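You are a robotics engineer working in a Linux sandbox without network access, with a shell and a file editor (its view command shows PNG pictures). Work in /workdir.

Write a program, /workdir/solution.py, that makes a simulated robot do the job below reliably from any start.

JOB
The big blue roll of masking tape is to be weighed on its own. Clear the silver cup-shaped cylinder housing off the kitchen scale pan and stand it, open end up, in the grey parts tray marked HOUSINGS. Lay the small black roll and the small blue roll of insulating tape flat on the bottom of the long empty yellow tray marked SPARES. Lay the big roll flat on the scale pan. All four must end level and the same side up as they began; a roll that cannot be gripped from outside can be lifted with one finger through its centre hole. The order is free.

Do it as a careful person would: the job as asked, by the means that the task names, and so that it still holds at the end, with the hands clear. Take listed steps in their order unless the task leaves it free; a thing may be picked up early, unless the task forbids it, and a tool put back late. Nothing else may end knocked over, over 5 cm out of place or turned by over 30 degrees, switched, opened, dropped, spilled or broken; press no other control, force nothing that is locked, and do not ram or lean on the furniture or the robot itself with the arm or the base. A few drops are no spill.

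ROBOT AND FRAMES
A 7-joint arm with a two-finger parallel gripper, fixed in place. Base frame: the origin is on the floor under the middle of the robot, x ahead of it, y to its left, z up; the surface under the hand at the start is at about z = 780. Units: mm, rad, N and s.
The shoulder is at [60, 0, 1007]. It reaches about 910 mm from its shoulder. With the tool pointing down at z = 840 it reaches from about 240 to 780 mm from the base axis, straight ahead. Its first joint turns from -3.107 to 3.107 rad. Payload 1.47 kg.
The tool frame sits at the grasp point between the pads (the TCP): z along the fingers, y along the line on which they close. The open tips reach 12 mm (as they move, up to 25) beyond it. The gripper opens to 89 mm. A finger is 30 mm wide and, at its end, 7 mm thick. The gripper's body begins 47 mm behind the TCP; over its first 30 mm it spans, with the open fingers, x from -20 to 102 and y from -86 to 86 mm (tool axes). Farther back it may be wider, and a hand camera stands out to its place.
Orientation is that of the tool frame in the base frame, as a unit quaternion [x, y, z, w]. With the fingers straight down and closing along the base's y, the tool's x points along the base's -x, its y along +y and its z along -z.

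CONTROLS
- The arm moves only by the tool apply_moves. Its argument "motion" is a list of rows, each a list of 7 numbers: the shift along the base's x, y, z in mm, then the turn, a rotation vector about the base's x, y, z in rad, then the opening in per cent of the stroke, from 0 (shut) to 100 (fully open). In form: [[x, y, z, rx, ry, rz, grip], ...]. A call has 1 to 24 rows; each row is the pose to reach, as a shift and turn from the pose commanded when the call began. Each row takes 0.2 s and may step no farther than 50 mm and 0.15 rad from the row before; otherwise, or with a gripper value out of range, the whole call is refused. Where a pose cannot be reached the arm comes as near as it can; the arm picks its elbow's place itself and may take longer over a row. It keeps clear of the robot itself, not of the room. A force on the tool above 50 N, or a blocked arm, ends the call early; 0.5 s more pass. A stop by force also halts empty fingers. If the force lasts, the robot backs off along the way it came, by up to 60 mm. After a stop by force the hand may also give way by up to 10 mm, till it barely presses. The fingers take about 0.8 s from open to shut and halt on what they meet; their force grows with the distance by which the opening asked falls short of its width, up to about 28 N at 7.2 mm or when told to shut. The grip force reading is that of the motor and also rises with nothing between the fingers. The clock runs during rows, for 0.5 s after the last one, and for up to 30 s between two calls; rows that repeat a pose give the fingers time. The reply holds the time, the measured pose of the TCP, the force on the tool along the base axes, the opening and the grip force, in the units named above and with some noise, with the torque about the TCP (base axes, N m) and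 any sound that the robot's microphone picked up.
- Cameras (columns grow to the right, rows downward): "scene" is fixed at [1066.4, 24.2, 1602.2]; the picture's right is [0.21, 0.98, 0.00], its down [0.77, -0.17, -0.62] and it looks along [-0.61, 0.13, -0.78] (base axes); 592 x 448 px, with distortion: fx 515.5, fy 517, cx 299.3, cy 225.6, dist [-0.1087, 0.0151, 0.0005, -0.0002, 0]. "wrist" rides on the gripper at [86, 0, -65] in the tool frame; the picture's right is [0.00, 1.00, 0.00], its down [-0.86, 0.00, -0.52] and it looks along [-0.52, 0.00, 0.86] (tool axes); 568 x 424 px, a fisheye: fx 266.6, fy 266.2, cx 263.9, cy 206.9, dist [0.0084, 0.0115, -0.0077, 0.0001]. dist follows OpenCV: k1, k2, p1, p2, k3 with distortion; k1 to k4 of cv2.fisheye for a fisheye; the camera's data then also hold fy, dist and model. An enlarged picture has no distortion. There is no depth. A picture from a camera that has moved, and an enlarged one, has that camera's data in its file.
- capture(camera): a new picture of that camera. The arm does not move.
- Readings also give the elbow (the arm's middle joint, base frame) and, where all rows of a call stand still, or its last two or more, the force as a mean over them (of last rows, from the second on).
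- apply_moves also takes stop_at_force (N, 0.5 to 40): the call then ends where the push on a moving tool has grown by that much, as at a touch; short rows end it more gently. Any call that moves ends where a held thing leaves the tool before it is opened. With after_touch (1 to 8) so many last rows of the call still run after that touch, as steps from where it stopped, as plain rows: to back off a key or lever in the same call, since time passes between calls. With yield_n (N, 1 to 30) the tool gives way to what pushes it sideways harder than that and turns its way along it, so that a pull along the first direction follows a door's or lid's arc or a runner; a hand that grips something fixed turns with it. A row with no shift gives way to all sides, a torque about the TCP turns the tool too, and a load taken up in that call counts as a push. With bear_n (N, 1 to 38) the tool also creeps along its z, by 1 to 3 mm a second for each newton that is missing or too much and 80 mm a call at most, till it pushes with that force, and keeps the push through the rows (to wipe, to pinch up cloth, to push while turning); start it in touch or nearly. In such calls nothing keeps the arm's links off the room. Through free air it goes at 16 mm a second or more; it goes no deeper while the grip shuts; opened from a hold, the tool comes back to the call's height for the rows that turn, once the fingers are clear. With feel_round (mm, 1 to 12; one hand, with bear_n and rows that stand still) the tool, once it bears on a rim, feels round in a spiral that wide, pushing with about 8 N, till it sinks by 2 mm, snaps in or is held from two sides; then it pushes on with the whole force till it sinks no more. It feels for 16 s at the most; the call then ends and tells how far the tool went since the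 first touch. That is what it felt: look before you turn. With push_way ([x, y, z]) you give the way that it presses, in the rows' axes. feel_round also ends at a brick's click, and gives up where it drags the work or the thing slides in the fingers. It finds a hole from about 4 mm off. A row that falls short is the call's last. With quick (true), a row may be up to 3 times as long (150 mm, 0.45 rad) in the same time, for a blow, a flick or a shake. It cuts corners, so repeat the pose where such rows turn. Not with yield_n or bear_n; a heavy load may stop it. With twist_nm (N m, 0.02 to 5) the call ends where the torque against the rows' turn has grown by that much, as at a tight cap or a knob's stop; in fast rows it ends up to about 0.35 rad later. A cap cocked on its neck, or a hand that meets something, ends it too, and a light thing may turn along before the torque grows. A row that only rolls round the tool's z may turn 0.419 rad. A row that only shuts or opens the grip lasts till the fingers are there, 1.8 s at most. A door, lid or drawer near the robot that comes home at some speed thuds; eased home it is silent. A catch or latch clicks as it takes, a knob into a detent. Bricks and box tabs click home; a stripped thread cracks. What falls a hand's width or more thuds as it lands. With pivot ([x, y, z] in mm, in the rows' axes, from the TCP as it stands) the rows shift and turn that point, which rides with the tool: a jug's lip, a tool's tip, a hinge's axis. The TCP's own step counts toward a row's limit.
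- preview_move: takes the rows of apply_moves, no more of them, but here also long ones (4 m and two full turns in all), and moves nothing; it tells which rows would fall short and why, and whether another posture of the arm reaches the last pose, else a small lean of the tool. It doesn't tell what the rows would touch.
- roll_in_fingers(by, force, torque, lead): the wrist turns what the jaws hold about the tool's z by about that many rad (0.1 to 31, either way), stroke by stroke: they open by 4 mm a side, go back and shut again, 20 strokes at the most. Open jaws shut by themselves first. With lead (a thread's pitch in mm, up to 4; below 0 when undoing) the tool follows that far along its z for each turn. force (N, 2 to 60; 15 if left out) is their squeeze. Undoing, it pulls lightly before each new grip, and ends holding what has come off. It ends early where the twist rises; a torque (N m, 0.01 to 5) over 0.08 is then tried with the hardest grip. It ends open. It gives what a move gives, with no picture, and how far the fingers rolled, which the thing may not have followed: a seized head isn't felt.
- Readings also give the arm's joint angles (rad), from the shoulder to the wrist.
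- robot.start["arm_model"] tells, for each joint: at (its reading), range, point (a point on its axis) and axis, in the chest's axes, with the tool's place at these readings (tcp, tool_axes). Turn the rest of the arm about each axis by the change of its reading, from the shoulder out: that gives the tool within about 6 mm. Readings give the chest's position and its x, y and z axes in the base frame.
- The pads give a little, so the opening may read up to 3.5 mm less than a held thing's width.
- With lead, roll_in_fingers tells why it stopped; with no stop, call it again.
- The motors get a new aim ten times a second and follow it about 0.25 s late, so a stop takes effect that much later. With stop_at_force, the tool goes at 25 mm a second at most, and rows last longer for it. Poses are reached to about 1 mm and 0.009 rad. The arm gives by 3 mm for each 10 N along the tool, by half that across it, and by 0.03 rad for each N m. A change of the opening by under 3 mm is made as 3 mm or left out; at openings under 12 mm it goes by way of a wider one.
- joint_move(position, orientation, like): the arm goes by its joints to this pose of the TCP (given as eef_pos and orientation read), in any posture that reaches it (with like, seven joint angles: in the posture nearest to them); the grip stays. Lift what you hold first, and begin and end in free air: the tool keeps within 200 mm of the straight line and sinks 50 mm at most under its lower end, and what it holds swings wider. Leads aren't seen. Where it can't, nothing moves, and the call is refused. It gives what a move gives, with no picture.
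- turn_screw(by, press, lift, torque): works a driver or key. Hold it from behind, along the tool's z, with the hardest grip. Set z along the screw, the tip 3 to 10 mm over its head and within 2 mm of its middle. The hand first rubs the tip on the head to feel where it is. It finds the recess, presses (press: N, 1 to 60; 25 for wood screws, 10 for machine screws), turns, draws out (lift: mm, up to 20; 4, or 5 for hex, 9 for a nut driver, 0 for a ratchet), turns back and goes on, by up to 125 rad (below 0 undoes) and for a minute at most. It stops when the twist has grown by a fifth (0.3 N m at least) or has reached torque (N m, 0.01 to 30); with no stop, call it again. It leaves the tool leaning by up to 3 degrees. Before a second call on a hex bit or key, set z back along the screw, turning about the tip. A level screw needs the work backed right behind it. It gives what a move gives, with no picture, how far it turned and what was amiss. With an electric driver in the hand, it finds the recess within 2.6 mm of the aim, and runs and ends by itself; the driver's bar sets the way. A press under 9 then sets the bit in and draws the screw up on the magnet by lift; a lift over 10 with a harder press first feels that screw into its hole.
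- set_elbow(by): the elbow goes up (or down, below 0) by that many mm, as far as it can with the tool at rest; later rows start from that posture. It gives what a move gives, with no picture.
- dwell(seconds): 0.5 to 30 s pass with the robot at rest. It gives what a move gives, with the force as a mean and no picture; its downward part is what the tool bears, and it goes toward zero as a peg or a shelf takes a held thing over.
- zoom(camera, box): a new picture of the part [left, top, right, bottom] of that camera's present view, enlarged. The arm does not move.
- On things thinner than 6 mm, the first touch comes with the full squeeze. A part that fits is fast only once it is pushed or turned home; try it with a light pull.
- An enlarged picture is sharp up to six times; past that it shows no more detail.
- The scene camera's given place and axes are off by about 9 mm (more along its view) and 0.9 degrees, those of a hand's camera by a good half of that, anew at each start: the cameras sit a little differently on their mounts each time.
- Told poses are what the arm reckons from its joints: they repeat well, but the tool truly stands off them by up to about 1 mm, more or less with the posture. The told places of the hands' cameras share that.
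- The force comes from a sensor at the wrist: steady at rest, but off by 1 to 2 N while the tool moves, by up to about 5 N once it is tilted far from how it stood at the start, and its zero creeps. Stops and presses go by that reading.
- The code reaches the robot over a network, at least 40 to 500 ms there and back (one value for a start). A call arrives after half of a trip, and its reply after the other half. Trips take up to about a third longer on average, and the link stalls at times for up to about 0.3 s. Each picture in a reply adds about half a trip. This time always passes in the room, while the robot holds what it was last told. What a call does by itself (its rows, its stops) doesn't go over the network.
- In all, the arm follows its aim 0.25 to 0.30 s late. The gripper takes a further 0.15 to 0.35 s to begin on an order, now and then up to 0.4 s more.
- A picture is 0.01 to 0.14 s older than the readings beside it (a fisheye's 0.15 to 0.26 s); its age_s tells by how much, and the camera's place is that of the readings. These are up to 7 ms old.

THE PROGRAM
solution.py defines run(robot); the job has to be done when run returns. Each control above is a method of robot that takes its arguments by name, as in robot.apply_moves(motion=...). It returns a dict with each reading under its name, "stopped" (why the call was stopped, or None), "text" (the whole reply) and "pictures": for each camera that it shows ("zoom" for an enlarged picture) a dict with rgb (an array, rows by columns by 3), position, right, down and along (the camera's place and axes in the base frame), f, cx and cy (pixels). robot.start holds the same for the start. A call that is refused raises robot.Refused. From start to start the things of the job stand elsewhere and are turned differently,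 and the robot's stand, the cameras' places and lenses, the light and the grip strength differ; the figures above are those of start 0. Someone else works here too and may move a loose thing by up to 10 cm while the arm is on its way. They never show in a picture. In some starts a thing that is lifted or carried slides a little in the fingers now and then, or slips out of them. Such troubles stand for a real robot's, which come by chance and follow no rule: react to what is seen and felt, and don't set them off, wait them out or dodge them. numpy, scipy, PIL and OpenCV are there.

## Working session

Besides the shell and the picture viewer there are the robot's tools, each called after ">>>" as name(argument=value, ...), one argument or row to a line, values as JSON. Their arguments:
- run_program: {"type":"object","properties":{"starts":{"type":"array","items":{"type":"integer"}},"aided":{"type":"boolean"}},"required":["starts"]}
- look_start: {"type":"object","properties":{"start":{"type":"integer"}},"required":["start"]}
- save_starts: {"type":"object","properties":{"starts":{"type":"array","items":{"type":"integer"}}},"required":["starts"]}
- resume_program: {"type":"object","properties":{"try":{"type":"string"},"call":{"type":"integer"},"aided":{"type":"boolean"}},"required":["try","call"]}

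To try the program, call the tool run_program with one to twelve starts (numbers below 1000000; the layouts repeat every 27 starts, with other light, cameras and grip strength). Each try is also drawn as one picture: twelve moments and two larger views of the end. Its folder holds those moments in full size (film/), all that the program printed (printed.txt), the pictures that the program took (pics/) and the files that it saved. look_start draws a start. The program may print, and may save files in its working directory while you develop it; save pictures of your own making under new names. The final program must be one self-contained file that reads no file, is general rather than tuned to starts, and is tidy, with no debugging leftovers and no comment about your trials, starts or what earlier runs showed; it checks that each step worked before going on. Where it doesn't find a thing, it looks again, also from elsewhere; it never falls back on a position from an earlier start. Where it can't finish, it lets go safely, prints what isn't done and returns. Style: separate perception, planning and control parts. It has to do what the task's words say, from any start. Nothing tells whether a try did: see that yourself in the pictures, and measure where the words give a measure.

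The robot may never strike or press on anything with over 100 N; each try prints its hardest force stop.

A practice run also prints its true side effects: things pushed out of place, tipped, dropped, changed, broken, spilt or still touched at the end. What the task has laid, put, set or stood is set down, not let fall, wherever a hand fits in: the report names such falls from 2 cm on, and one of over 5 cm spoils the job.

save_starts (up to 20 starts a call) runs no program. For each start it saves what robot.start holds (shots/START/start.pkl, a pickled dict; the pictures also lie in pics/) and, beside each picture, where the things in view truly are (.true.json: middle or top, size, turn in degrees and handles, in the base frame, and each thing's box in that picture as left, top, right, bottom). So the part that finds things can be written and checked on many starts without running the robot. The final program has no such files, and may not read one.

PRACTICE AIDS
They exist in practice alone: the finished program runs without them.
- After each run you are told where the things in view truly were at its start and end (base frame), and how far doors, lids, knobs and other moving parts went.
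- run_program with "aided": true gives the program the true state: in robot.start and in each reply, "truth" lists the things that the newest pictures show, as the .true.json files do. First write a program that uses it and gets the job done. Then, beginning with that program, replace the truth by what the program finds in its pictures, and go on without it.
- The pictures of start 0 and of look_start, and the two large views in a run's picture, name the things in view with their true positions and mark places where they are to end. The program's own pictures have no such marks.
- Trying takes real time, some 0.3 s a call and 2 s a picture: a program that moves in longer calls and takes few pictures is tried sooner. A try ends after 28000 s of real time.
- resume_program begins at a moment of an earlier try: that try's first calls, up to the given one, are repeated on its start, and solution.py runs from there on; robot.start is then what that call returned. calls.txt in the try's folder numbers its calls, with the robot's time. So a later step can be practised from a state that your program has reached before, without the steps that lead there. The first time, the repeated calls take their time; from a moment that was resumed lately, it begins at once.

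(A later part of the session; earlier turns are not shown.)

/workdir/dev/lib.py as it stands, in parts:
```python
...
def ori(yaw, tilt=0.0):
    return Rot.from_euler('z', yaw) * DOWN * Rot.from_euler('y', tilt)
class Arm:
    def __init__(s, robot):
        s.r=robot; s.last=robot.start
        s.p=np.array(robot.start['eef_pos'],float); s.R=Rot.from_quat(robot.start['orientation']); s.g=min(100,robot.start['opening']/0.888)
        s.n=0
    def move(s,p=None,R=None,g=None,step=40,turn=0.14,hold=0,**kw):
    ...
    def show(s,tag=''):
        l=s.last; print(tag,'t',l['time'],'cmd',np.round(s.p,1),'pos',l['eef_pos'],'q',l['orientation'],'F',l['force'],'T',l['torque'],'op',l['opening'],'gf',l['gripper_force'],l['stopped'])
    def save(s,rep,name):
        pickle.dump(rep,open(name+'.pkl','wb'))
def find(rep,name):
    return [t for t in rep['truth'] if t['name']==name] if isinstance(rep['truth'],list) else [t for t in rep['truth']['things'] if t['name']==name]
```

View /workdir/dev/v.png

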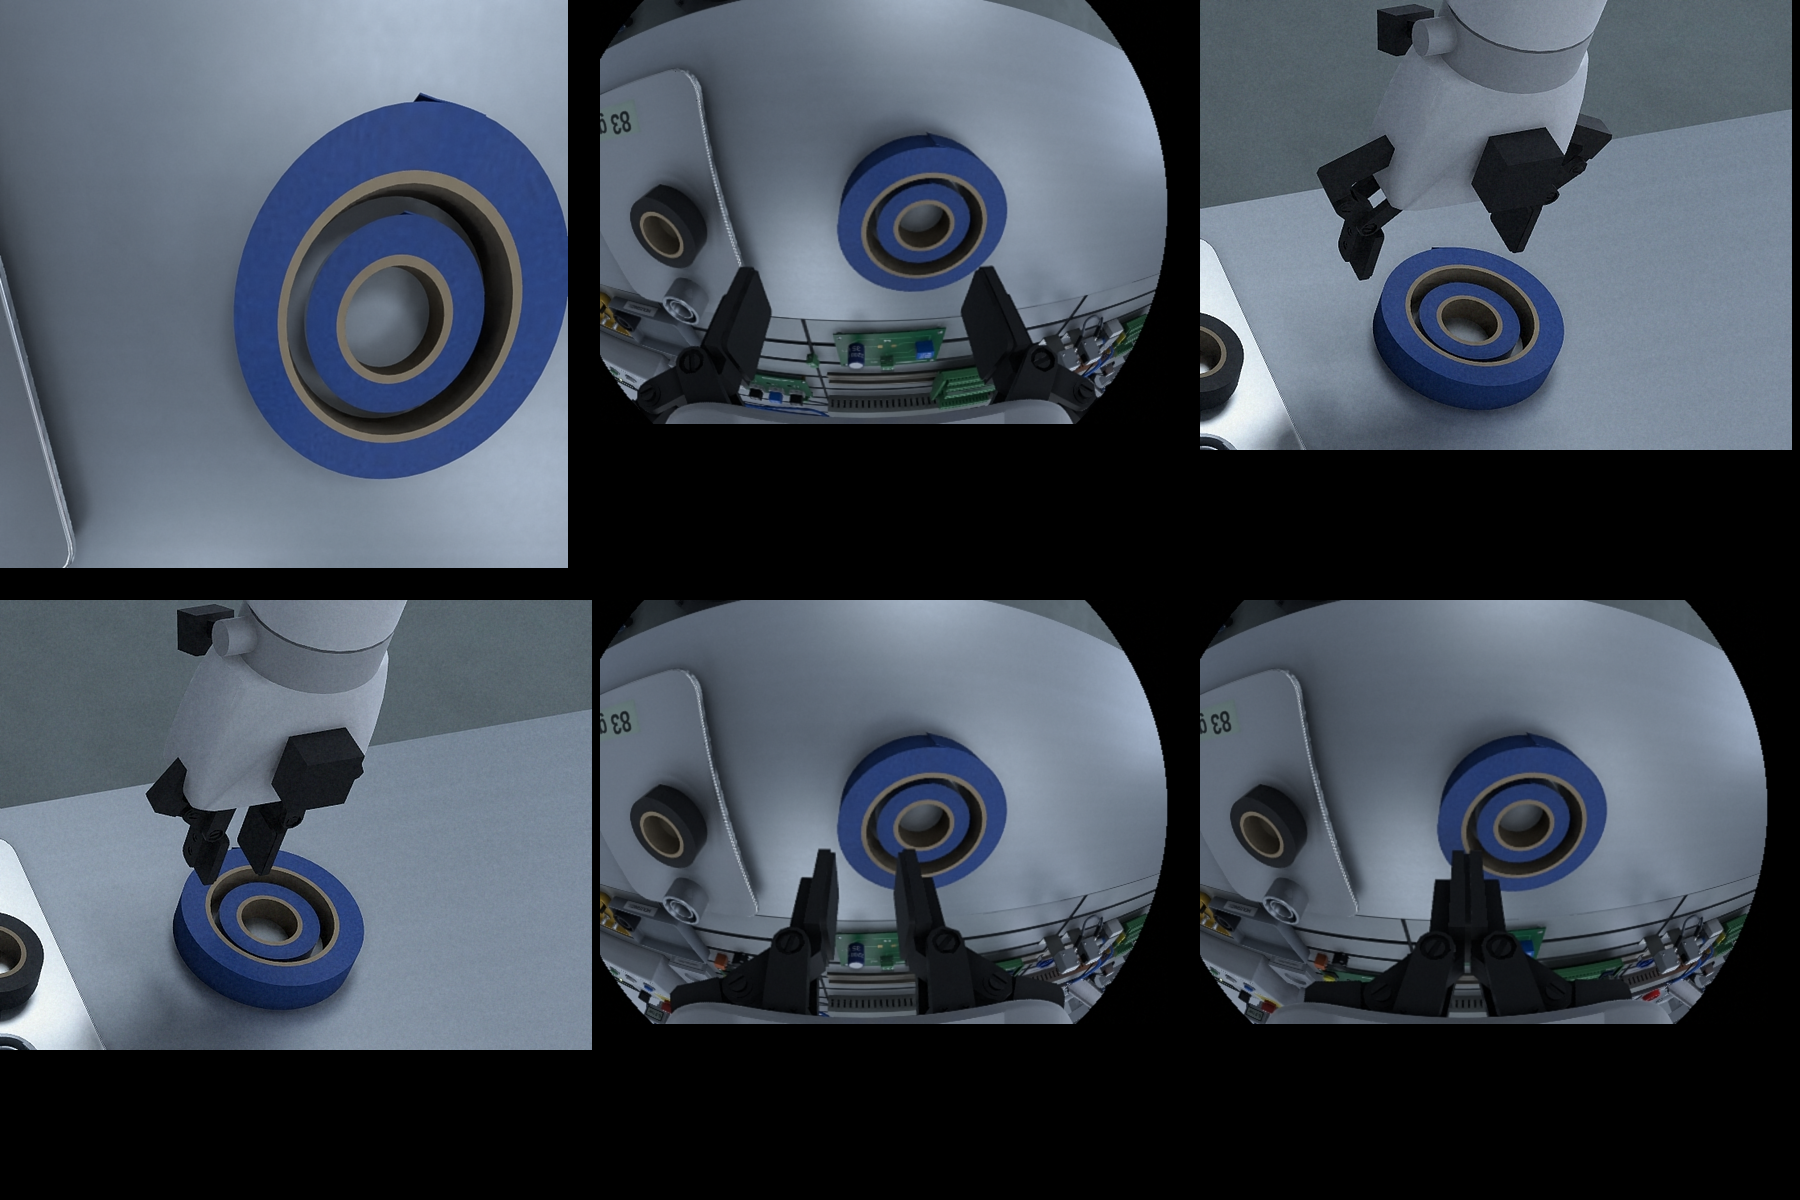

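```bash
cd /workdir; cat > dev/cam.py <<'E'
import numpy as np, cv2
def project(pic,P):
    P=np.asarray(P,float); d=P-pic['position']
    x=d@np.asarray(pic['right']); y=d@np.asarray(pic['down']); z=d@np.asarray(pic['along'])
    m=pic.get('model'); fy=pic.get('fy',pic['f'])
    if m=='fisheye':
        r=np.hypot(x,y); th=np.arctan2(r,z); k=pic['dist']; t2=th*th
        s=th*(1+t2*(k[0]+t2*(k[1]+t2*(k[2]+t2*k[3]))))/np.maximum(r,1e-9)
        u,v=x*s,y*s
    else:
        u,v=x/z,y/z
        if m=='radial':
            k=pic['dist']; r2=u*u+v*v; s=1+r2*(k[0]+r2*(k[1]+r2*k[4]))
            u,v=u*s+2*k[2]*u*v+k[3]*(r2+2*u*u), v*s+k[2]*(r2+2*v*v)+2*k[3]*u*v
    return np.stack([u*pic['f']+pic['cx'],v*fy+pic['cy']],-1)
def plane(pic,c,ax,ay,half,res):
    t=np.arange(-half,half,res); A,B=np.meshgrid(t,t)
    P=np.asarray(c,float)+A[...,None]*np.asarray(ax,float)+B[...,None]*np.asarray(ay,float)
    uv=project(pic,P).astype(np.float32)
    return cv2.remap(pic['rgb'],uv[...,0],uv[...,1],cv2.INTER_LINEAR)
def top(pic,c,half,res): return plane(pic,c,[0,1,0],[1,0,0],half,res)
E
python3 - <<'E'
import sys; sys.path.insert(0,'dev')
from cam import *; import pickle
p=pickle.load(open('runs/003_start0/bigz.pkl','rb'))['pictures']['zoom']
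for z in (805,799):
    im=top(p,[520,500,z],70,0.2).astype(int)
    tan=((im[...,0]>im[...,2])&(im.sum(-1)>250)).astype(np.uint8)
    blue=((im[...,2]>im[...,0]*1.8)&(im[...,2]>80)).astype(np.uint8)
    for nm,m in(('tan',tan),('blue',blue)):
        cs,_=cv2.findContours(m,cv2.RETR_LIST,cv2.CHAIN_APPROX_NONE)
        for c in cs:
            if len(c)>300:
                e=cv2.fitEllipse(c); print(z,nm,np.round(np.array(e[0])*.2-70,1),np.round(np.array(e[1])*.2,1))
E
cat dev/lib.py > solution.py; cat >> solution.py <<'E'
def proj(pic,P):
    d=np.array(P)-pic['position']; z=d@pic['along']
    return np.array([d@pic['right']/z*pic['f']+pic['cx'], d@pic['down']/z*pic['f']+pic['cy']])
def run(robot):
    a=Arm(robot)
    sc=robot.start['pictures']['scene']
    P=sc['position']+sc['along']*620
    print(P)
    # tool z along the picture's down, tool y along right
    z=sc['down']; y=sc['right']; x=np.cross(y,z)
    R=Rot.from_matrix(np.c_[x,y,z])
    a.move(P,R); a.show()
    def snap(n,h=50):
        u=proj(sc,a.last['eef_pos']); r=robot.zoom(camera='scene',box=[u[0]-h,u[1]-h,u[0]+h,u[1]+h]); r['pose']=a.last; a.save(r,n)
    snap('f100',60); snap('f100w',150)
    a.move(g=25,hold=3); snap('f25',40)
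    r=robot.zoom(camera='wrist',box=[204,220,324,340]); r['pose']=a.last; a.save(r,'w25')
    a.move(g=0,hold=3); snap('f0',40)
    a.move(R=R*Rot.from_euler('z',np.pi/2)); a.show(); snap('s0',40); snap('s0w',150)
E
```

```text
805 tan [0.4 1.5] [34.  34.1]
805 tan [0.4 1.4] [38.9 39. ]
805 tan [1.7 1.9] [76.9 77. ]
805 tan [1.7 1.9] [82.1 82.2]
805 blue [0.4 1.5] [40.3 40.4]
805 blue [0.3 1.4] [60.4 60.6]
805 blue [1.7 2. ] [83.5 83.7]
805 blue [1.6 1.9] [112.6 113. ]
799 tan [1.7 1.9] [35.2 35.2]
799 tan [1.7 1.9] [40.3 40.3]
799 tan [3.1 2.4] [79.5 79.6]
799 tan [3.  2.4] [84.9 85. ]
799 blue [1.7 2. ] [41.7 41.8]
799 blue [1.6 1.9] [62.4 62.7]
799 blue [3.1 2.5] [86.4 86.5]
799 blue [2.9 2.4] [116.4 116.8]
```

>>> run_program(
  starts=[0],
  aided=true,
)

```text
start 0: the program ran to its end; ended at 13 s after 11 calls; force stops 0; side effects: none; picture: runs/004_start0/film.png
truly, at the start (base frame, mm): cylinder housing middle [600.0, 295.0, 810.0], turned 96.0 degrees; housings tray top [715.0, 165.0, 783.0], turned -90.0 degrees; insulating tape middle [518.0, 315.0, 807.0], turned -90.0 degrees; spares tray top [512.0, -25.0, 783.0], turned -170.0 degrees; insulating tape middle [520.0, 500.0, 789.0], turned -90.0 degrees; masking tape middle [520.0, 500.0, 792.0], turned -90.0 degrees; kitchen scale pan top [538.0, 280.0, 798.0], turned -90.0 degrees; parts tray middle [512.0, -25.0, 792.0], turned -170.0 degrees; kitchen scale tare button middle [434.0, 225.0, 799.0], slid to -0.0 (shut 0.0, open 2.0); piston middle [692.0, 51.0, 794.0], turned -90.0 degrees; piston middle [692.0, 15.0, 794.0], turned -90.0 degrees; cylinder housing middle [692.0, 118.0, 796.0], turned -16.0 degrees; piston middle [692.0, -21.0, 794.0], turned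 -90.0 degrees; kitchen scale middle [520.0, 280.0, 789.0], turned -90.0 degrees; parts tray middle [712.0, 15.0, 788.0], turned -90.0 degrees; coil spring middle [694.0, -81.0, 792.0], turned -90.0 degrees
truly, at the end (base frame, mm): cylinder housing middle [600.0, 295.0, 810.0], turned 96.0 degrees; housings tray top [715.0, 165.0, 783.0], turned -90.0 degrees; insulating tape middle [518.0, 315.0, 807.0], turned -90.0 degrees; spares tray top [512.0, -25.0, 783.0], turned -170.0 degrees; insulating tape middle [520.0, 500.0, 789.0], turned -90.0 degrees; masking tape middle [520.0, 500.0, 792.0], turned -90.0 degrees; kitchen scale pan top [538.0, 280.0, 798.0], turned -90.0 degrees; test ram middle [855.0, 165.0, 933.0], slid to 0.0 (shut 0.0, open 98.0); cylinder housing middle [692.0, 118.0, 796.0], turned -16.0 degrees; cap feed button middle [868.0, 60.0, 848.0], slid to -0.0 (shut 0.0, open 4.0); piston middle [692.0, 51.0, 794.0], turned -90.0 degrees; piston middle [732.0, 51.0, 794.0], turned -90.0 degrees; parts tray middle [715.0, 165.0, 791.0], turned -90.0 degrees; spring feed button middle [868.0, 5.0, 848.0], slid to -0.0 (shut 0.0, open 4.0); piston middle [692.0, 15.0, 794.0], turned -90.0 degrees; piston middle [732.0, 15.0, 794.0], turned -90.0 degrees
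truly, parts that move: kitchen scale tare button slides from 0 (shut) to 2 (open) mm: -0 at the start, -0 to -0 on the way, -0 at the end; test ram slides from 0 (shut) to 98 (open) mm: 0 at the start, 0 to 0 on the way, 0 at the end; cap feed button slides from 0 (shut) to 4 (open) mm: -0 at the start, -0 to -0 on the way, -0 at the end; spring feed button slides from 0 (shut) to 4 (open) mm: -0 at the start, -0 to -0 on the way, -0 at the end
[ 689.998  106.66  1116.492]
 t 2.3 cmd [ 690.   106.7 1116.5] pos [689.5, 106.5, 1116.5] q [0.097, 0.896, -0.048, 0.431] F [0.2, -0.6, 1.1] T [0.07, 0.13, 0.05] op 88.8 gf 0.1 None
 t 12.4 cmd [ 690.   106.7 1116.5] pos [690.0, 106.2, 1116.4] q [0.703, 0.564, 0.273, 0.337] F [-0.3, -0.6, 1.4] T [0.09, 0.14, 0.06] op 0.0 gf 23.3 None
```

```bash
cd /workdir; python3 - <<'E'
import sys; sys.path.insert(0,'dev')
from cam import *; import pickle
from scipy.spatial.transform import Rotation as Rot
out=[]
for n,ax,h in (('f100',1,75),('f25',1,50),('f100w',1,200),('s0',0,50),('s0w',0,200),('w25',None,0)):
    r=pickle.load(open(f'runs/004_start0/{n}.pkl','rb')); p=r['pictures']['zoom']
    M=Rot.from_quat(r['pose']['orientation']).as_matrix()
    if ax is None: im=cv2.resize(p['rgb'],(600,600))
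    else: im=plane(p,r['pose']['eef_pos'],M[:,ax],M[:,2],h,h/300)[:600,:600]
    im=(255*(im/255.)**0.55).astype(np.uint8)
    if ax is not None:
        st=10 if h<100 else 50
        for t in range(-(h//st)*st,h+1,st):
            q=int(300+t*300/h)
            cv2.line(im,(q,0),(q,8),(255,0,0)); cv2.line(im,(0,q),(8,q),(255,0,0)); cv2.putText(im,str(t),(10,q+4),0,.35,(255,255,0)); cv2.putText(im,str(t),(q-8,20),0,.35,(255,255,0))
    out.append(im)
cv2.imwrite('dev/v.png',np.vstack([np.hstack(out[:3]),np.hstack(out[3:])])[...,::-1])
E
```

```text
(no output)
```

View /workdir/dev/v.png

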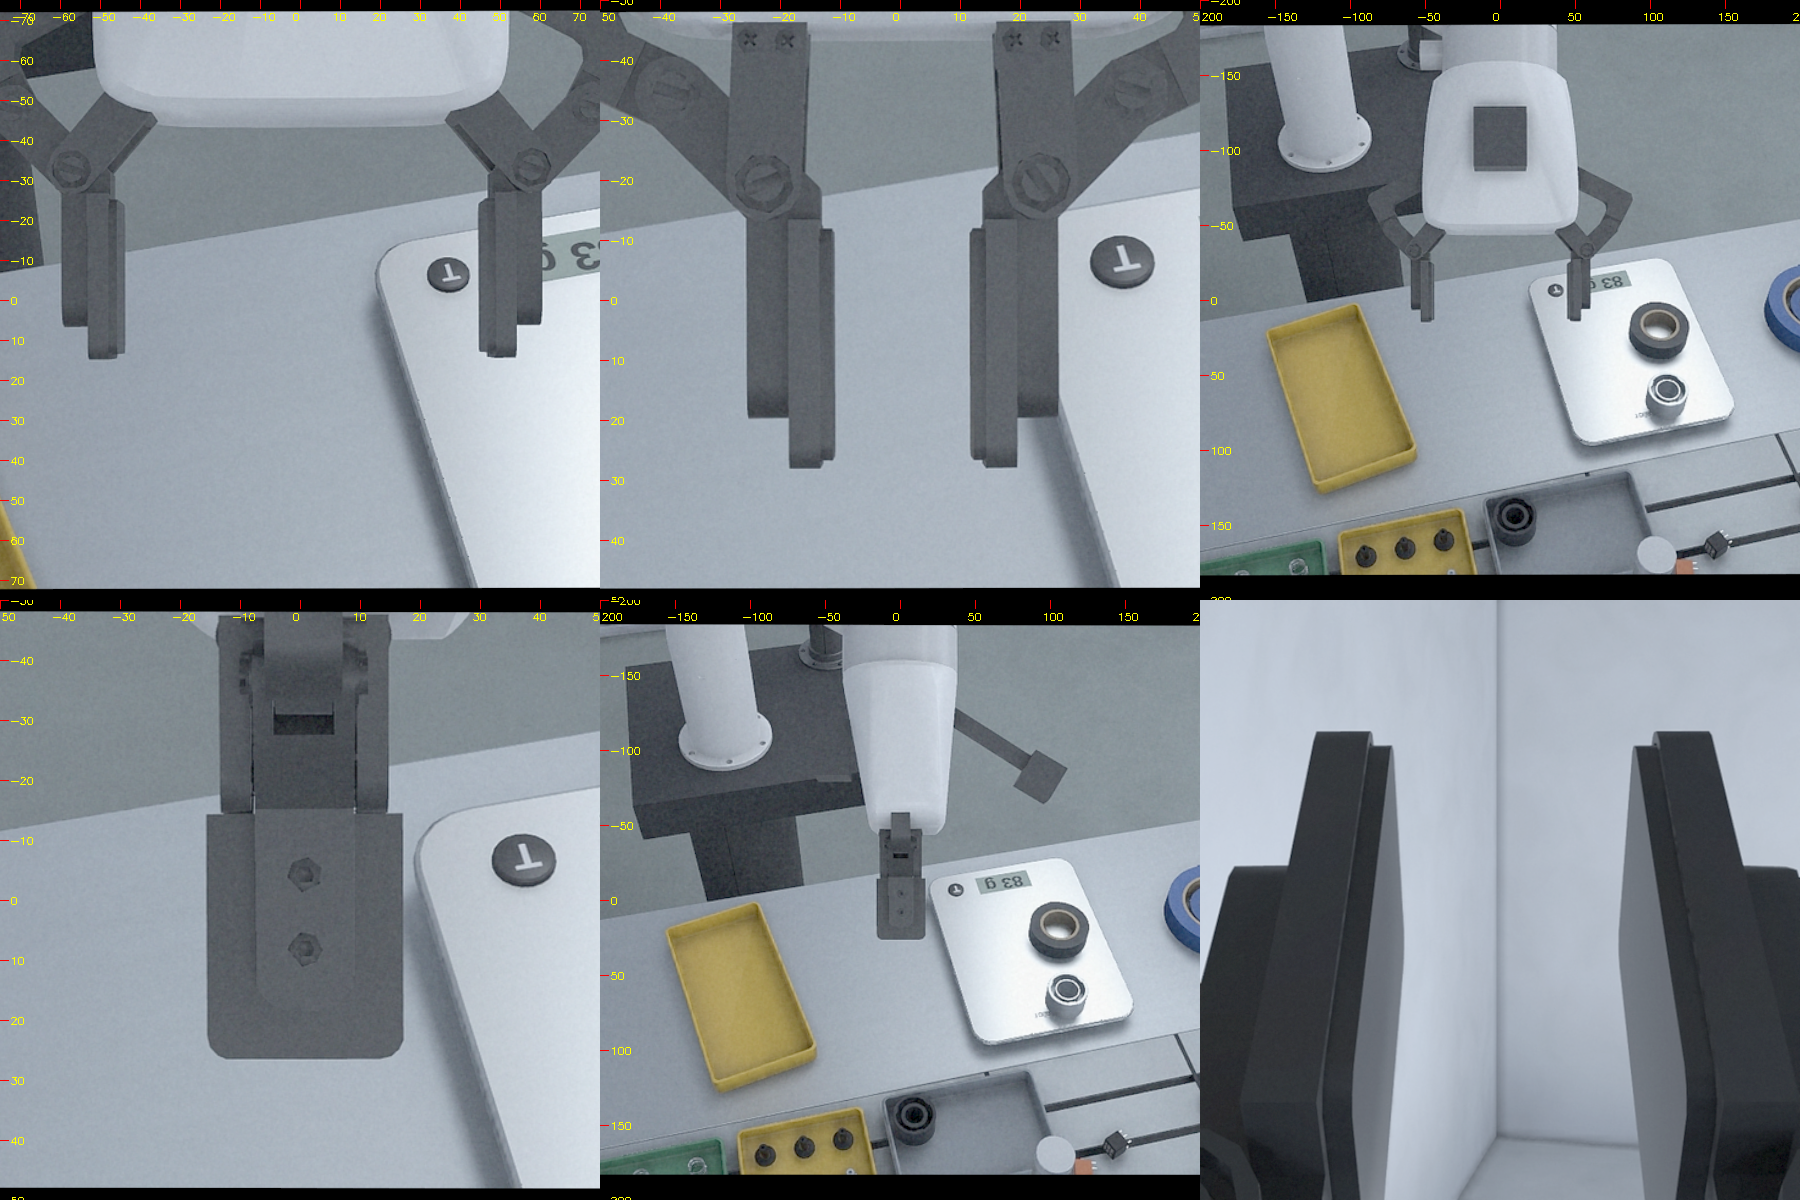

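```bash
cd /workdir; python3 - <<'E'
import pickle,numpy as np
from scipy.spatial.transform import Rotation as Rot
for s in range(27):
    d=pickle.load(open(f'shots/{s}/start.pkl','rb')); w=d['pictures']['wrist']
    R=Rot.from_quat(d['orientation']).inv()
    print(s,d['joint angles'],np.round(R.apply(w['position']-d['eef_pos']),1),w['f'],w['cx'],w['cy'],w['rgb'].shape[:2])
E
cat dev/lib.py > solution.py; cat >> solution.py <<'E'
def tip(op): return np.interp(op,[0,12.8,26.8,44,62,76,88.8],[24.6,25.1,24.9,23.4,20.3,16.6,12.0])
def rolls(robot):
    r=robot.capture(camera='wrist')
    print('   ',[(t['name'][:4],t['centre'],t['tilt']) for t in r['truth'] if 'tape' in t['name']])
def run(robot):
    a=Arm(robot)
    big=np.array(find(robot.start,'masking tape')[0]['centre']); pan=np.array(find(robot.start,'kitchen scale pan')[0]['top'])
    az=np.arctan2(big[1],big[0]-60); u=np.array([np.cos(az),np.sin(az),0])
    R=ori(az+np.pi/2)
    r=robot.joint_move(position=[480,200,1000],orientation=list(ori(np.pi/2+0.44).as_quat()),like=[0.44,0,0,1.5,0,1.5,-1.57]); print(r['text'])
    a.p=np.array([480,200,1000.]); a.R=ori(np.pi/2+0.44)
    print(robot.preview_move(motion=[[100,0,0,0,0,0,100],[400,0,-100,0,0,0,100]]))
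    print(robot.preview_move(motion=[[100,0,0,0,0,0,100]]))
    g=big-u*45.5; 
    def at(p,z): return [p[0],p[1],z]
    a.move(at(g,880),R,g=42); a.show(); print(a.last['joint angles'])
    a.move(at(g,835)); a.move(at(g,815),step=2,stop_at_force=3); a.show('touch')
    z=a.p[2]+1.0+tip(21)-tip(37)
    a.move(at(g,z)); a.move(g=0); a.show('shut'); rolls(robot)
    g2=g-u*10
    a.move(at(g2,z),step=3); a.show('drag'); rolls(robot)
    w=a.last['opening']
    a.move(g=(w+5)/.888); a.show('open'); rolls(robot)
    a.move(at(g2,800),step=2,stop_at_force=3); a.show('touch'); rolls(robot)
    a.move(a.p+[0,0,1]); a.move(g=0); a.show('shut'); rolls(robot)
    z=a.p[2]
    a.move(at(g2,z+32),step=6,hold=3); a.show('lift'); rolls(robot)
    az2=np.arctan2(pan[1],pan[0]-60); u2=np.array([np.cos(az2),np.sin(az2),0])
    a.move(at(pan-u2*45.5,z+32),ori(az2+np.pi/2),step=20,hold=3); a.show('over'); rolls(robot)
    a.move(a.p-[0,0,25],step=2,stop_at_force=3); a.show('down'); rolls(robot)
    a.move(g=45); a.move(a.p+[0,0,60]); a.show('up'); rolls(robot)
E
```

```text
0 [1.646, -0.778, -1.011, 1.874, -0.646, 1.714, -2.452] [ 86.6   0.2 -64.8] 266.6 263.9 206.9 (424, 568)
1 [0.759, -0.007, 0.003, 1.806, 0.0, 1.344, -2.379] [ 86.3   0.2 -65.3] 266.6 263.9 206.9 (424, 568)
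2 [-0.714, -0.286, 0.44, 2.091, 0.126, 1.312, 2.819] [ 86.4   0.  -65.1] 266.6 263.9 206.9 (424, 568)
3 [1.176, -0.899, -0.798, 2.149, -0.599, 1.688, -2.613] [ 86.6   0.3 -65. ] 266.6 263.9 206.9 (424, 568)
4 [0.716, -0.222, -0.054, 1.97, -0.012, 1.393, -2.477] [ 86.5  -0.2 -65.4] 266.6 263.9 206.9 (424, 568)
5 [-1.936, -0.873, 1.309, 1.845, 0.833, 1.588, 2.4] [ 86.2   0.  -65. ] 266.6 263.9 206.9 (424, 568)
6 [0.977, -0.316, -0.667, 2.18, -0.206, 1.22, -2.737] [ 86.4   0.  -65. ] 266.6 263.9 206.9 (424, 568)
7 [-0.614, -0.344, 0.218, 2.016, 0.073, 1.461, 2.724] [ 86.5   0.4 -65.1] 266.6 263.9 206.9 (424, 568)
8 [-0.766, -0.246, 0.283, 2.136, 0.072, 1.241, 2.628] [ 86.3  -0.4 -65.3] 266.6 263.9 206.9 (424, 568)
9 [0.794, 0.049, 0.024, 1.62, -0.002, 1.473, -2.325] [ 86.7  -0.3 -65. ] 266.6 263.9 206.9 (424, 568)
10 [-0.747, -0.248, 0.312, 2.159, 0.08, 1.22, 2.669] [ 86.2  -0.2 -64.8] 266.6 263.9 206.9 (424, 568)
11 [-0.754, -0.246, 0.302, 2.154, 0.077, 1.223, 2.656] [ 86.7   0.1 -65.1] 266.6 263.9 206.9 (424, 568)
12 [1.429, -1.009, -0.819, 2.128, -0.682, 1.782, -2.398] [ 86.   -0.2 -65. ] 266.6 263.9 206.9 (424, 568)
13 [0.611, 0.026, 0.054, 1.866, -0.002, 1.25, -2.477] [ 86.3   0.3 -64.9] 266.6 263.9 206.9 (424, 568)
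14 [-0.925, -0.159, 0.501, 2.056, 0.08, 1.227, 2.684] [ 86.3  -0.1 -64.9] 266.6 263.9 206.9 (424, 568)
15 [0.698, -0.201, -0.054, 1.881, -0.012, 1.459, -2.494] [ 87.7   0.2 -64.1] 266.6 263.9 206.9 (424, 568)
16 [1.368, -0.429, -0.925, 2.164, -0.356, 1.264, -2.536] [ 86.2   0.5 -64.9] 266.6 263.9 206.9 (424, 568)
17 [1.452, -0.731, -0.855, 2.002, -0.531, 1.66, -2.447] [ 86.4   0.4 -65. ] 266.6 263.9 206.9 (424, 568)
18 [1.344, -0.799, -0.873, 2.046, -0.583, 1.662, -2.552] [ 86.   -0.1 -64.9] 266.6 263.9 206.9 (424, 568)
19 [-0.733, -0.225, 0.131, 1.901, 0.03, 1.461, 2.532] [ 86.2  -0.3 -65.2] 266.6 263.9 206.9 (424, 568)
20 [-0.62, -0.126, 0.084, 1.967, 0.01, 1.3, 2.604] [ 86.1  -0.3 -65.3] 266.6 263.9 206.9 (424, 568)
21 [1.23, -0.934, -0.852, 2.196, -0.651, 1.653, -2.569] [ 86.8   0.1 -64.6] 266.6 263.9 206.9 (424, 568)
22 [1.258, -0.517, -0.667, 2.152, -0.314, 1.417, -2.435] [ 86.5   0.  -65. ] 266.6 263.9 206.9 (424, 568)
23 [-0.705, -0.3, 0.274, 2.149, 0.084, 1.283, 2.676] [ 86.4   0.1 -65.1] 266.6 263.9 206.9 (424, 568)
24 [1.407, -0.836, -0.864, 2.161, -0.6, 1.597, -2.419] [ 86.4   0.1 -65.3] 266.6 263.9 206.9 (424, 568)
25 [0.688, 0.031, 0.04, 1.836, -0.002, 1.272, -2.414] [ 86.5   0.2 -65.1] 266.6 263.9 206.9 (424, 568)
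26 [-0.609, -0.508, 0.271, 2.126, 0.131, 1.51, 2.761] [ 86.3   0.  -65.3] 266.6 263.9 206.9 (424, 568)
```

>>> run_program(
  starts=[2],
  aided=true,
)

```text
start 2: the program ran to its end; ended at 31 s after 27 calls; force stops 0; side effects: none; picture: runs/005_start2/film.png
truly, at the start (base frame, mm): cylinder housing middle [489.0, 187.0, 810.0], turned -139.0 degrees; housings tray top [715.0, 115.0, 783.0], turned -90.0 degrees; insulating tape middle [518.0, 265.0, 807.0], turned -90.0 degrees; spares tray top [472.0, 15.0, 783.0], turned 17.0 degrees; insulating tape middle [520.0, 450.0, 789.0], turned -90.0 degrees; masking tape middle [520.0, 450.0, 792.0], turned -90.0 degrees; kitchen scale pan top [538.0, 230.0, 798.0], turned -90.0 degrees; parts tray middle [472.0, 15.0, 792.0], turned 17.0 degrees; piston middle [692.0, -71.0, 794.0], turned -90.0 degrees; coil spring middle [694.0, -131.0, 792.0], turned -90.0 degrees; piston middle [692.0, -35.0, 794.0], turned -90.0 degrees; kitchen scale tare button middle [434.0, 175.0, 799.0], slid to -0.0 (shut 0.0, open 2.0); piston middle [692.0, 1.0, 794.0], turned -90.0 degrees; coil spring middle [694.0, -180.0, 792.0], turned -70.0 degrees; parts tray middle [712.0, -35.0, 788.0], turned -90.0 degrees; parts tray middle [714.0, -165.0, 788.0], turned -90.0 degrees
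truly, at the end (base frame, mm): cylinder housing middle [482.0, 174.0, 810.0], turned -153.0 degrees; housings tray top [715.0, 115.0, 783.0], turned -90.0 degrees; insulating tape middle [534.0, 131.0, 802.0], turned -111.0 degrees; spares tray top [472.0, 15.0, 783.0], turned 17.0 degrees; insulating tape middle [518.0, 447.0, 789.0], turned -90.0 degrees; masking tape middle [536.0, 229.0, 810.0], turned -110.0 degrees; kitchen scale pan top [538.0, 230.0, 798.0], turned -90.0 degrees; kitchen scale middle [520.0, 230.0, 789.0], turned -90.0 degrees; kitchen scale tare button middle [434.0, 175.0, 799.0], slid to -0.0 (shut 0.0, open 2.0); parts tray middle [472.0, 15.0, 792.0], turned 17.0 degrees; cylinder housing middle [692.0, 68.0, 796.0], turned -16.0 degrees; parts tray middle [715.0, 115.0, 791.0], turned -90.0 degrees; plug-in relay middle [752.0, 244.0, 789.0], turned -70.0 degrees; capacitor middle [692.0, 402.0, 796.0], turned -87.0 degrees; two-pole terminal block middle [730.0, 347.0, 787.0], turned -65.0 degrees; plug-in relay middle [771.0, 206.0, 789.0], turned -105.0 degrees
truly, parts that move: kitchen scale tare button slides from 0 (shut) to 2 (open) mm: -0 at the start, -0 to -0 on the way, -0 at the end
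 0), ('mask', [512.0, 443.0, 793.0], 0)]
open t 14.7 cmd [480.3 411.2 825.5] pos [480.3, 411.9, 825.3] q [0.922, -0.387, 0.0, 0.001] F [0.3, 0.0, 0.2] T [0.0, 0.04, 0.01] op 24.5 gf 0.1 None
    [('insu', [518.0, 265.0, 807.0], 0), ('insu', [518.0, 448.0, 789.0], 0), ('mask', [512.0, 443.0, 792.0], 0)]
STOP stopped in row 7: the force on the tool changed by as much as was asked; the commanded pose now lies on the row's line, as far along as the tool got
touch t 17.1 cmd [480.2 411.9 816.3] pos [480.2, 411.9, 816.3] q [0.922, -0.387, 0.0, 0.0] F [0.2, -0.2, 0.3] T [0.02, 0.02, 0.0] op 24.5 gf 0.0 stopped in row 7: the force on the tool changed by as much as was asked; the commanded pose now lies on the row's line, as far along as the tool got
    [('insu', [518.0, 265.0, 807.0], 0), ('insu', [518.0, 448.0, 789.0], 0), ('mask', [512.0, 443.0, 792.0], 0)]
shut t 19.8 cmd [480.2 411.9 817.3] pos [480.0, 412.1, 817.6] q [0.922, -0.387, 0.0, 0.001] F [-0.2, 0.2, 0.0] T [-0.01, 0.0, 0.02] op 19.2 gf 27.6 None
    [('insu', [518.0, 265.0, 807.0], 0), ('insu', [518.0, 448.0, 789.0], 0), ('mask', [512.0, 443.0, 792.0], 0)]
lift t 22.6 cmd [480.3 411.2 849.3] pos [480.0, 410.5, 849.0] q [0.922, -0.387, 0.0, 0.001] F [0.1, 0.0, -1.1] T [-0.03, 0.04, 0.01] op 18.8 gf 27.5 None
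    [('insu', [518.0, 265.0, 807.0], 0), ('insu', [518.0, 447.0, 789.0], 0), ('mask', [512.0, 441.0, 820.0], 1)]
over t 26.4 cmd [497.  210.3 849.3] pos [496.4, 209.6, 849.3] q [0.846, -0.534, -0.001, 0.002] F [0.1, 0.1, -0.9] T [-0.04, 0.05, 0.01] op 18.8 gf 27.5 None
    [('insu', [534.0, 131.0, 802.0], 26), ('insu', [518.0, 447.0, 789.0], 0), ('mask', [536.0, 229.0, 820.0], 1)]
STOP stopped in row 3: the force on the tool changed by as much as was asked; the commanded pose now lies on the row's line, as far along as the tool got
down t 28.0 cmd [496.6 210.4 848.3] pos [496.6, 210.4, 848.3] q [0.846, -0.534, -0.001, 0.002] F [-0.1, 0.1, 0.3] T [-0.06, 0.03, 0.01] op 18.8 gf 27.9 stopped in row 3: the force on the tool changed by as much as was asked; the commanded pose now lies on the row's line, as far along as the tool got
    [('insu', [534.0, 131.0, 802.0], 26), ('insu', [518.0, 447.0, 789.0], 0), ('mask', [537.0, 229.0, 819.0], 1)]
up t 30.7 cmd [496.6 210.4 908.3] pos [496.8, 209.6, 908.0] q [0.846, -0.534, 0.0, 0.0] F [0.0, -0.1, 0.2] T [0.01, 0.01, 0.01] op 40.0 gf 0.1 None
    [('insu', [534.0, 131.0, 802.0], 26), ('insu', [518.0, 447.0, 789.0], 0), ('mask', [536.0, 229.0, 810.0], 0)]
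```

```bash
cd /workdir/runs/005_start2; head -28 printed.txt | cut -c1-420
```

```text
time: 3.0
eef_pos: [481.0, 199.9, 1000.1]
orientation: [0.844, -0.536, 0.002, 0.002]
force: [0.1, -0.1, 0.2]
torque: [0.01, 0.03, 0.02]
opening: 88.8
gripper_force: 0.0
joint angles: [-1.395, -1.044, 1.246, 1.897, 0.962, 1.667, 0.862]
elbow: [66.0, 250.0, 1169.0]
chest position: [0.0, 0.0, 1007.0]
chest axes: [[1.0, 0.0, 0.0], [0.0, 1.0, 0.0], [0.0, 0.0, 1.0]]
{'stopped': None, 'text': 'would fall short: row 2 (row 2: the arm is stretched; short by 163.0 mm and 0.0 rad; no clear posture reaches the last pose from here)', 'would fall short': 'row 2 (row 2: the arm is stretched; short by 163.0 mm and 0.0 rad; no clear posture reaches the last pose from here)', 'truth': [{'name': 'cylinder housing', 'centre': [489.0, 187.0, 810.0], 'size': [40.0, 40.0, 25.0], 'yaw': -139.0, '
{'stopped': None, 'text': 'every row is in reach', 'every row is in reach': '', 'truth': [{'name': 'cylinder housing', 'centre': [489.0, 187.0, 810.0], 'size': [40.0, 40.0, 25.0], 'yaw': -139.0, 'tilt': 0, 'foot_top_z': [798.0, 823.0]}, {'name': 'housings tray', 'top': [715.0, 115.0, 783.0], 'size': [138.0, 92.0], 'yaw': -90.0}, {'name': 'insulating tape', 'centre': [518.0, 265.0, 807.0], 'size': [62.0, 62.0, 19.0], 
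 t 5.5 cmd [487.5 418.2 880. ] pos [487.8, 418.2, 880.2] q [0.922, -0.387, 0.003, 0.0] F [0.4, -0.4, 0.3] T [0.05, 0.05, 0.0] op 37.5 gf 0.0 None
[-1.471, -1.199, 1.628, 1.52, 1.194, 1.532, 0.962]
STOP stopped in row 8: the force on the tool changed by as much as was asked; the commanded pose now lies on the row's line, as far along as the tool got
touch t 9.1 cmd [487.9 417.9 823.5] pos [487.9, 417.9, 823.5] q [0.922, -0.388, 0.0, 0.0] F [-0.4, -0.1, 0.4] T [0.01, -0.02, 0.01] op 37.5 gf 0.2 stopped in row 8: the force on the tool changed by as much as was asked; the commanded pose now lies on the row's line, as far along as the tool got
shut t 11.3 cmd [487.5 418.2 825.5] pos [487.0, 419.0, 825.7] q [0.922, -0.387, 0.0, 0.0] F [-0.3, 0.0, 0.2] T [0.0, -0.01, 0.02] op 19.2 gf 27.4 None
    [('insu', [518.0, 265.0, 807.0], 0), ('insu', [520.0, 450.0, 789.0], 0), ('mask', [519.0, 450.0, 793.0], 0)]
drag t 13.1 cmd [480.3 411.2 825.5] pos [480.2, 411.8, 825.3] q [0.922, -0.387, 0.0, 0.001] F [-0.1, 0.0, 0.1] T [-0.03, 0.06, 0.02] op 19.2 gf 27.9 None
    [('insu', [518.0, 265.0, 807.0], 0), ('insu', [518.0, 448.0, 789.0], 0), ('mask', [512.0, 443.0, 793.0], 0)]
open t 14.7 cmd [480.3 411.2 825.5] pos [480.3, 411.9, 825.3] q [0.922, -0.387, 0.0, 0.001] F [0.3, 0.0, 0.2] T [0.0, 0.04, 0.01] op 24.5 gf 0.1 None
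    [('insu', [518.0, 265.0, 807.0], 0), ('insu', [518.0, 448.0, 789.0], 0), ('mask', [512.0, 443.0, 792.0], 0)]
STOP stopped in row 7: the force on the tool changed by as much as was asked; the commanded pose now lies on the row's line, as far along as the tool got
touch t 17.1 cmd [480.2 411.9 816.3] pos [480.2, 411.9, 816.3] q [0.922, -0.387, 0.0, 0.0] F [0.2, -0.2, 0.3] T [0.02, 0.02, 0.0] op 24.5 gf 0.0 stopped in row 7: the force on the tool changed by as much as was asked; the commanded pose now lies on the row's line, as far along as the tool got
    [('insu', [518.0, 265.0, 807.0], 0), ('insu', [518.0, 448.0, 789.0], 0), ('mask', [512.0, 443.0, 792.0], 0)]
shut t 19.8 cmd [480.2 411.9 817.3] pos [480.0, 412.1, 817.6] q [0.922, -0.387, 0.0, 0.001] F [-0.2, 0.2, 0.0] T [-0.01, 0.0, 0.02] op 19.2 gf 27.6 None
    [('insu', [518.0, 265.0, 807.0], 0), ('insu', [518.0, 448.0, 789.0], 0), ('mask', [512.0, 443.0, 792.0], 0)]
```

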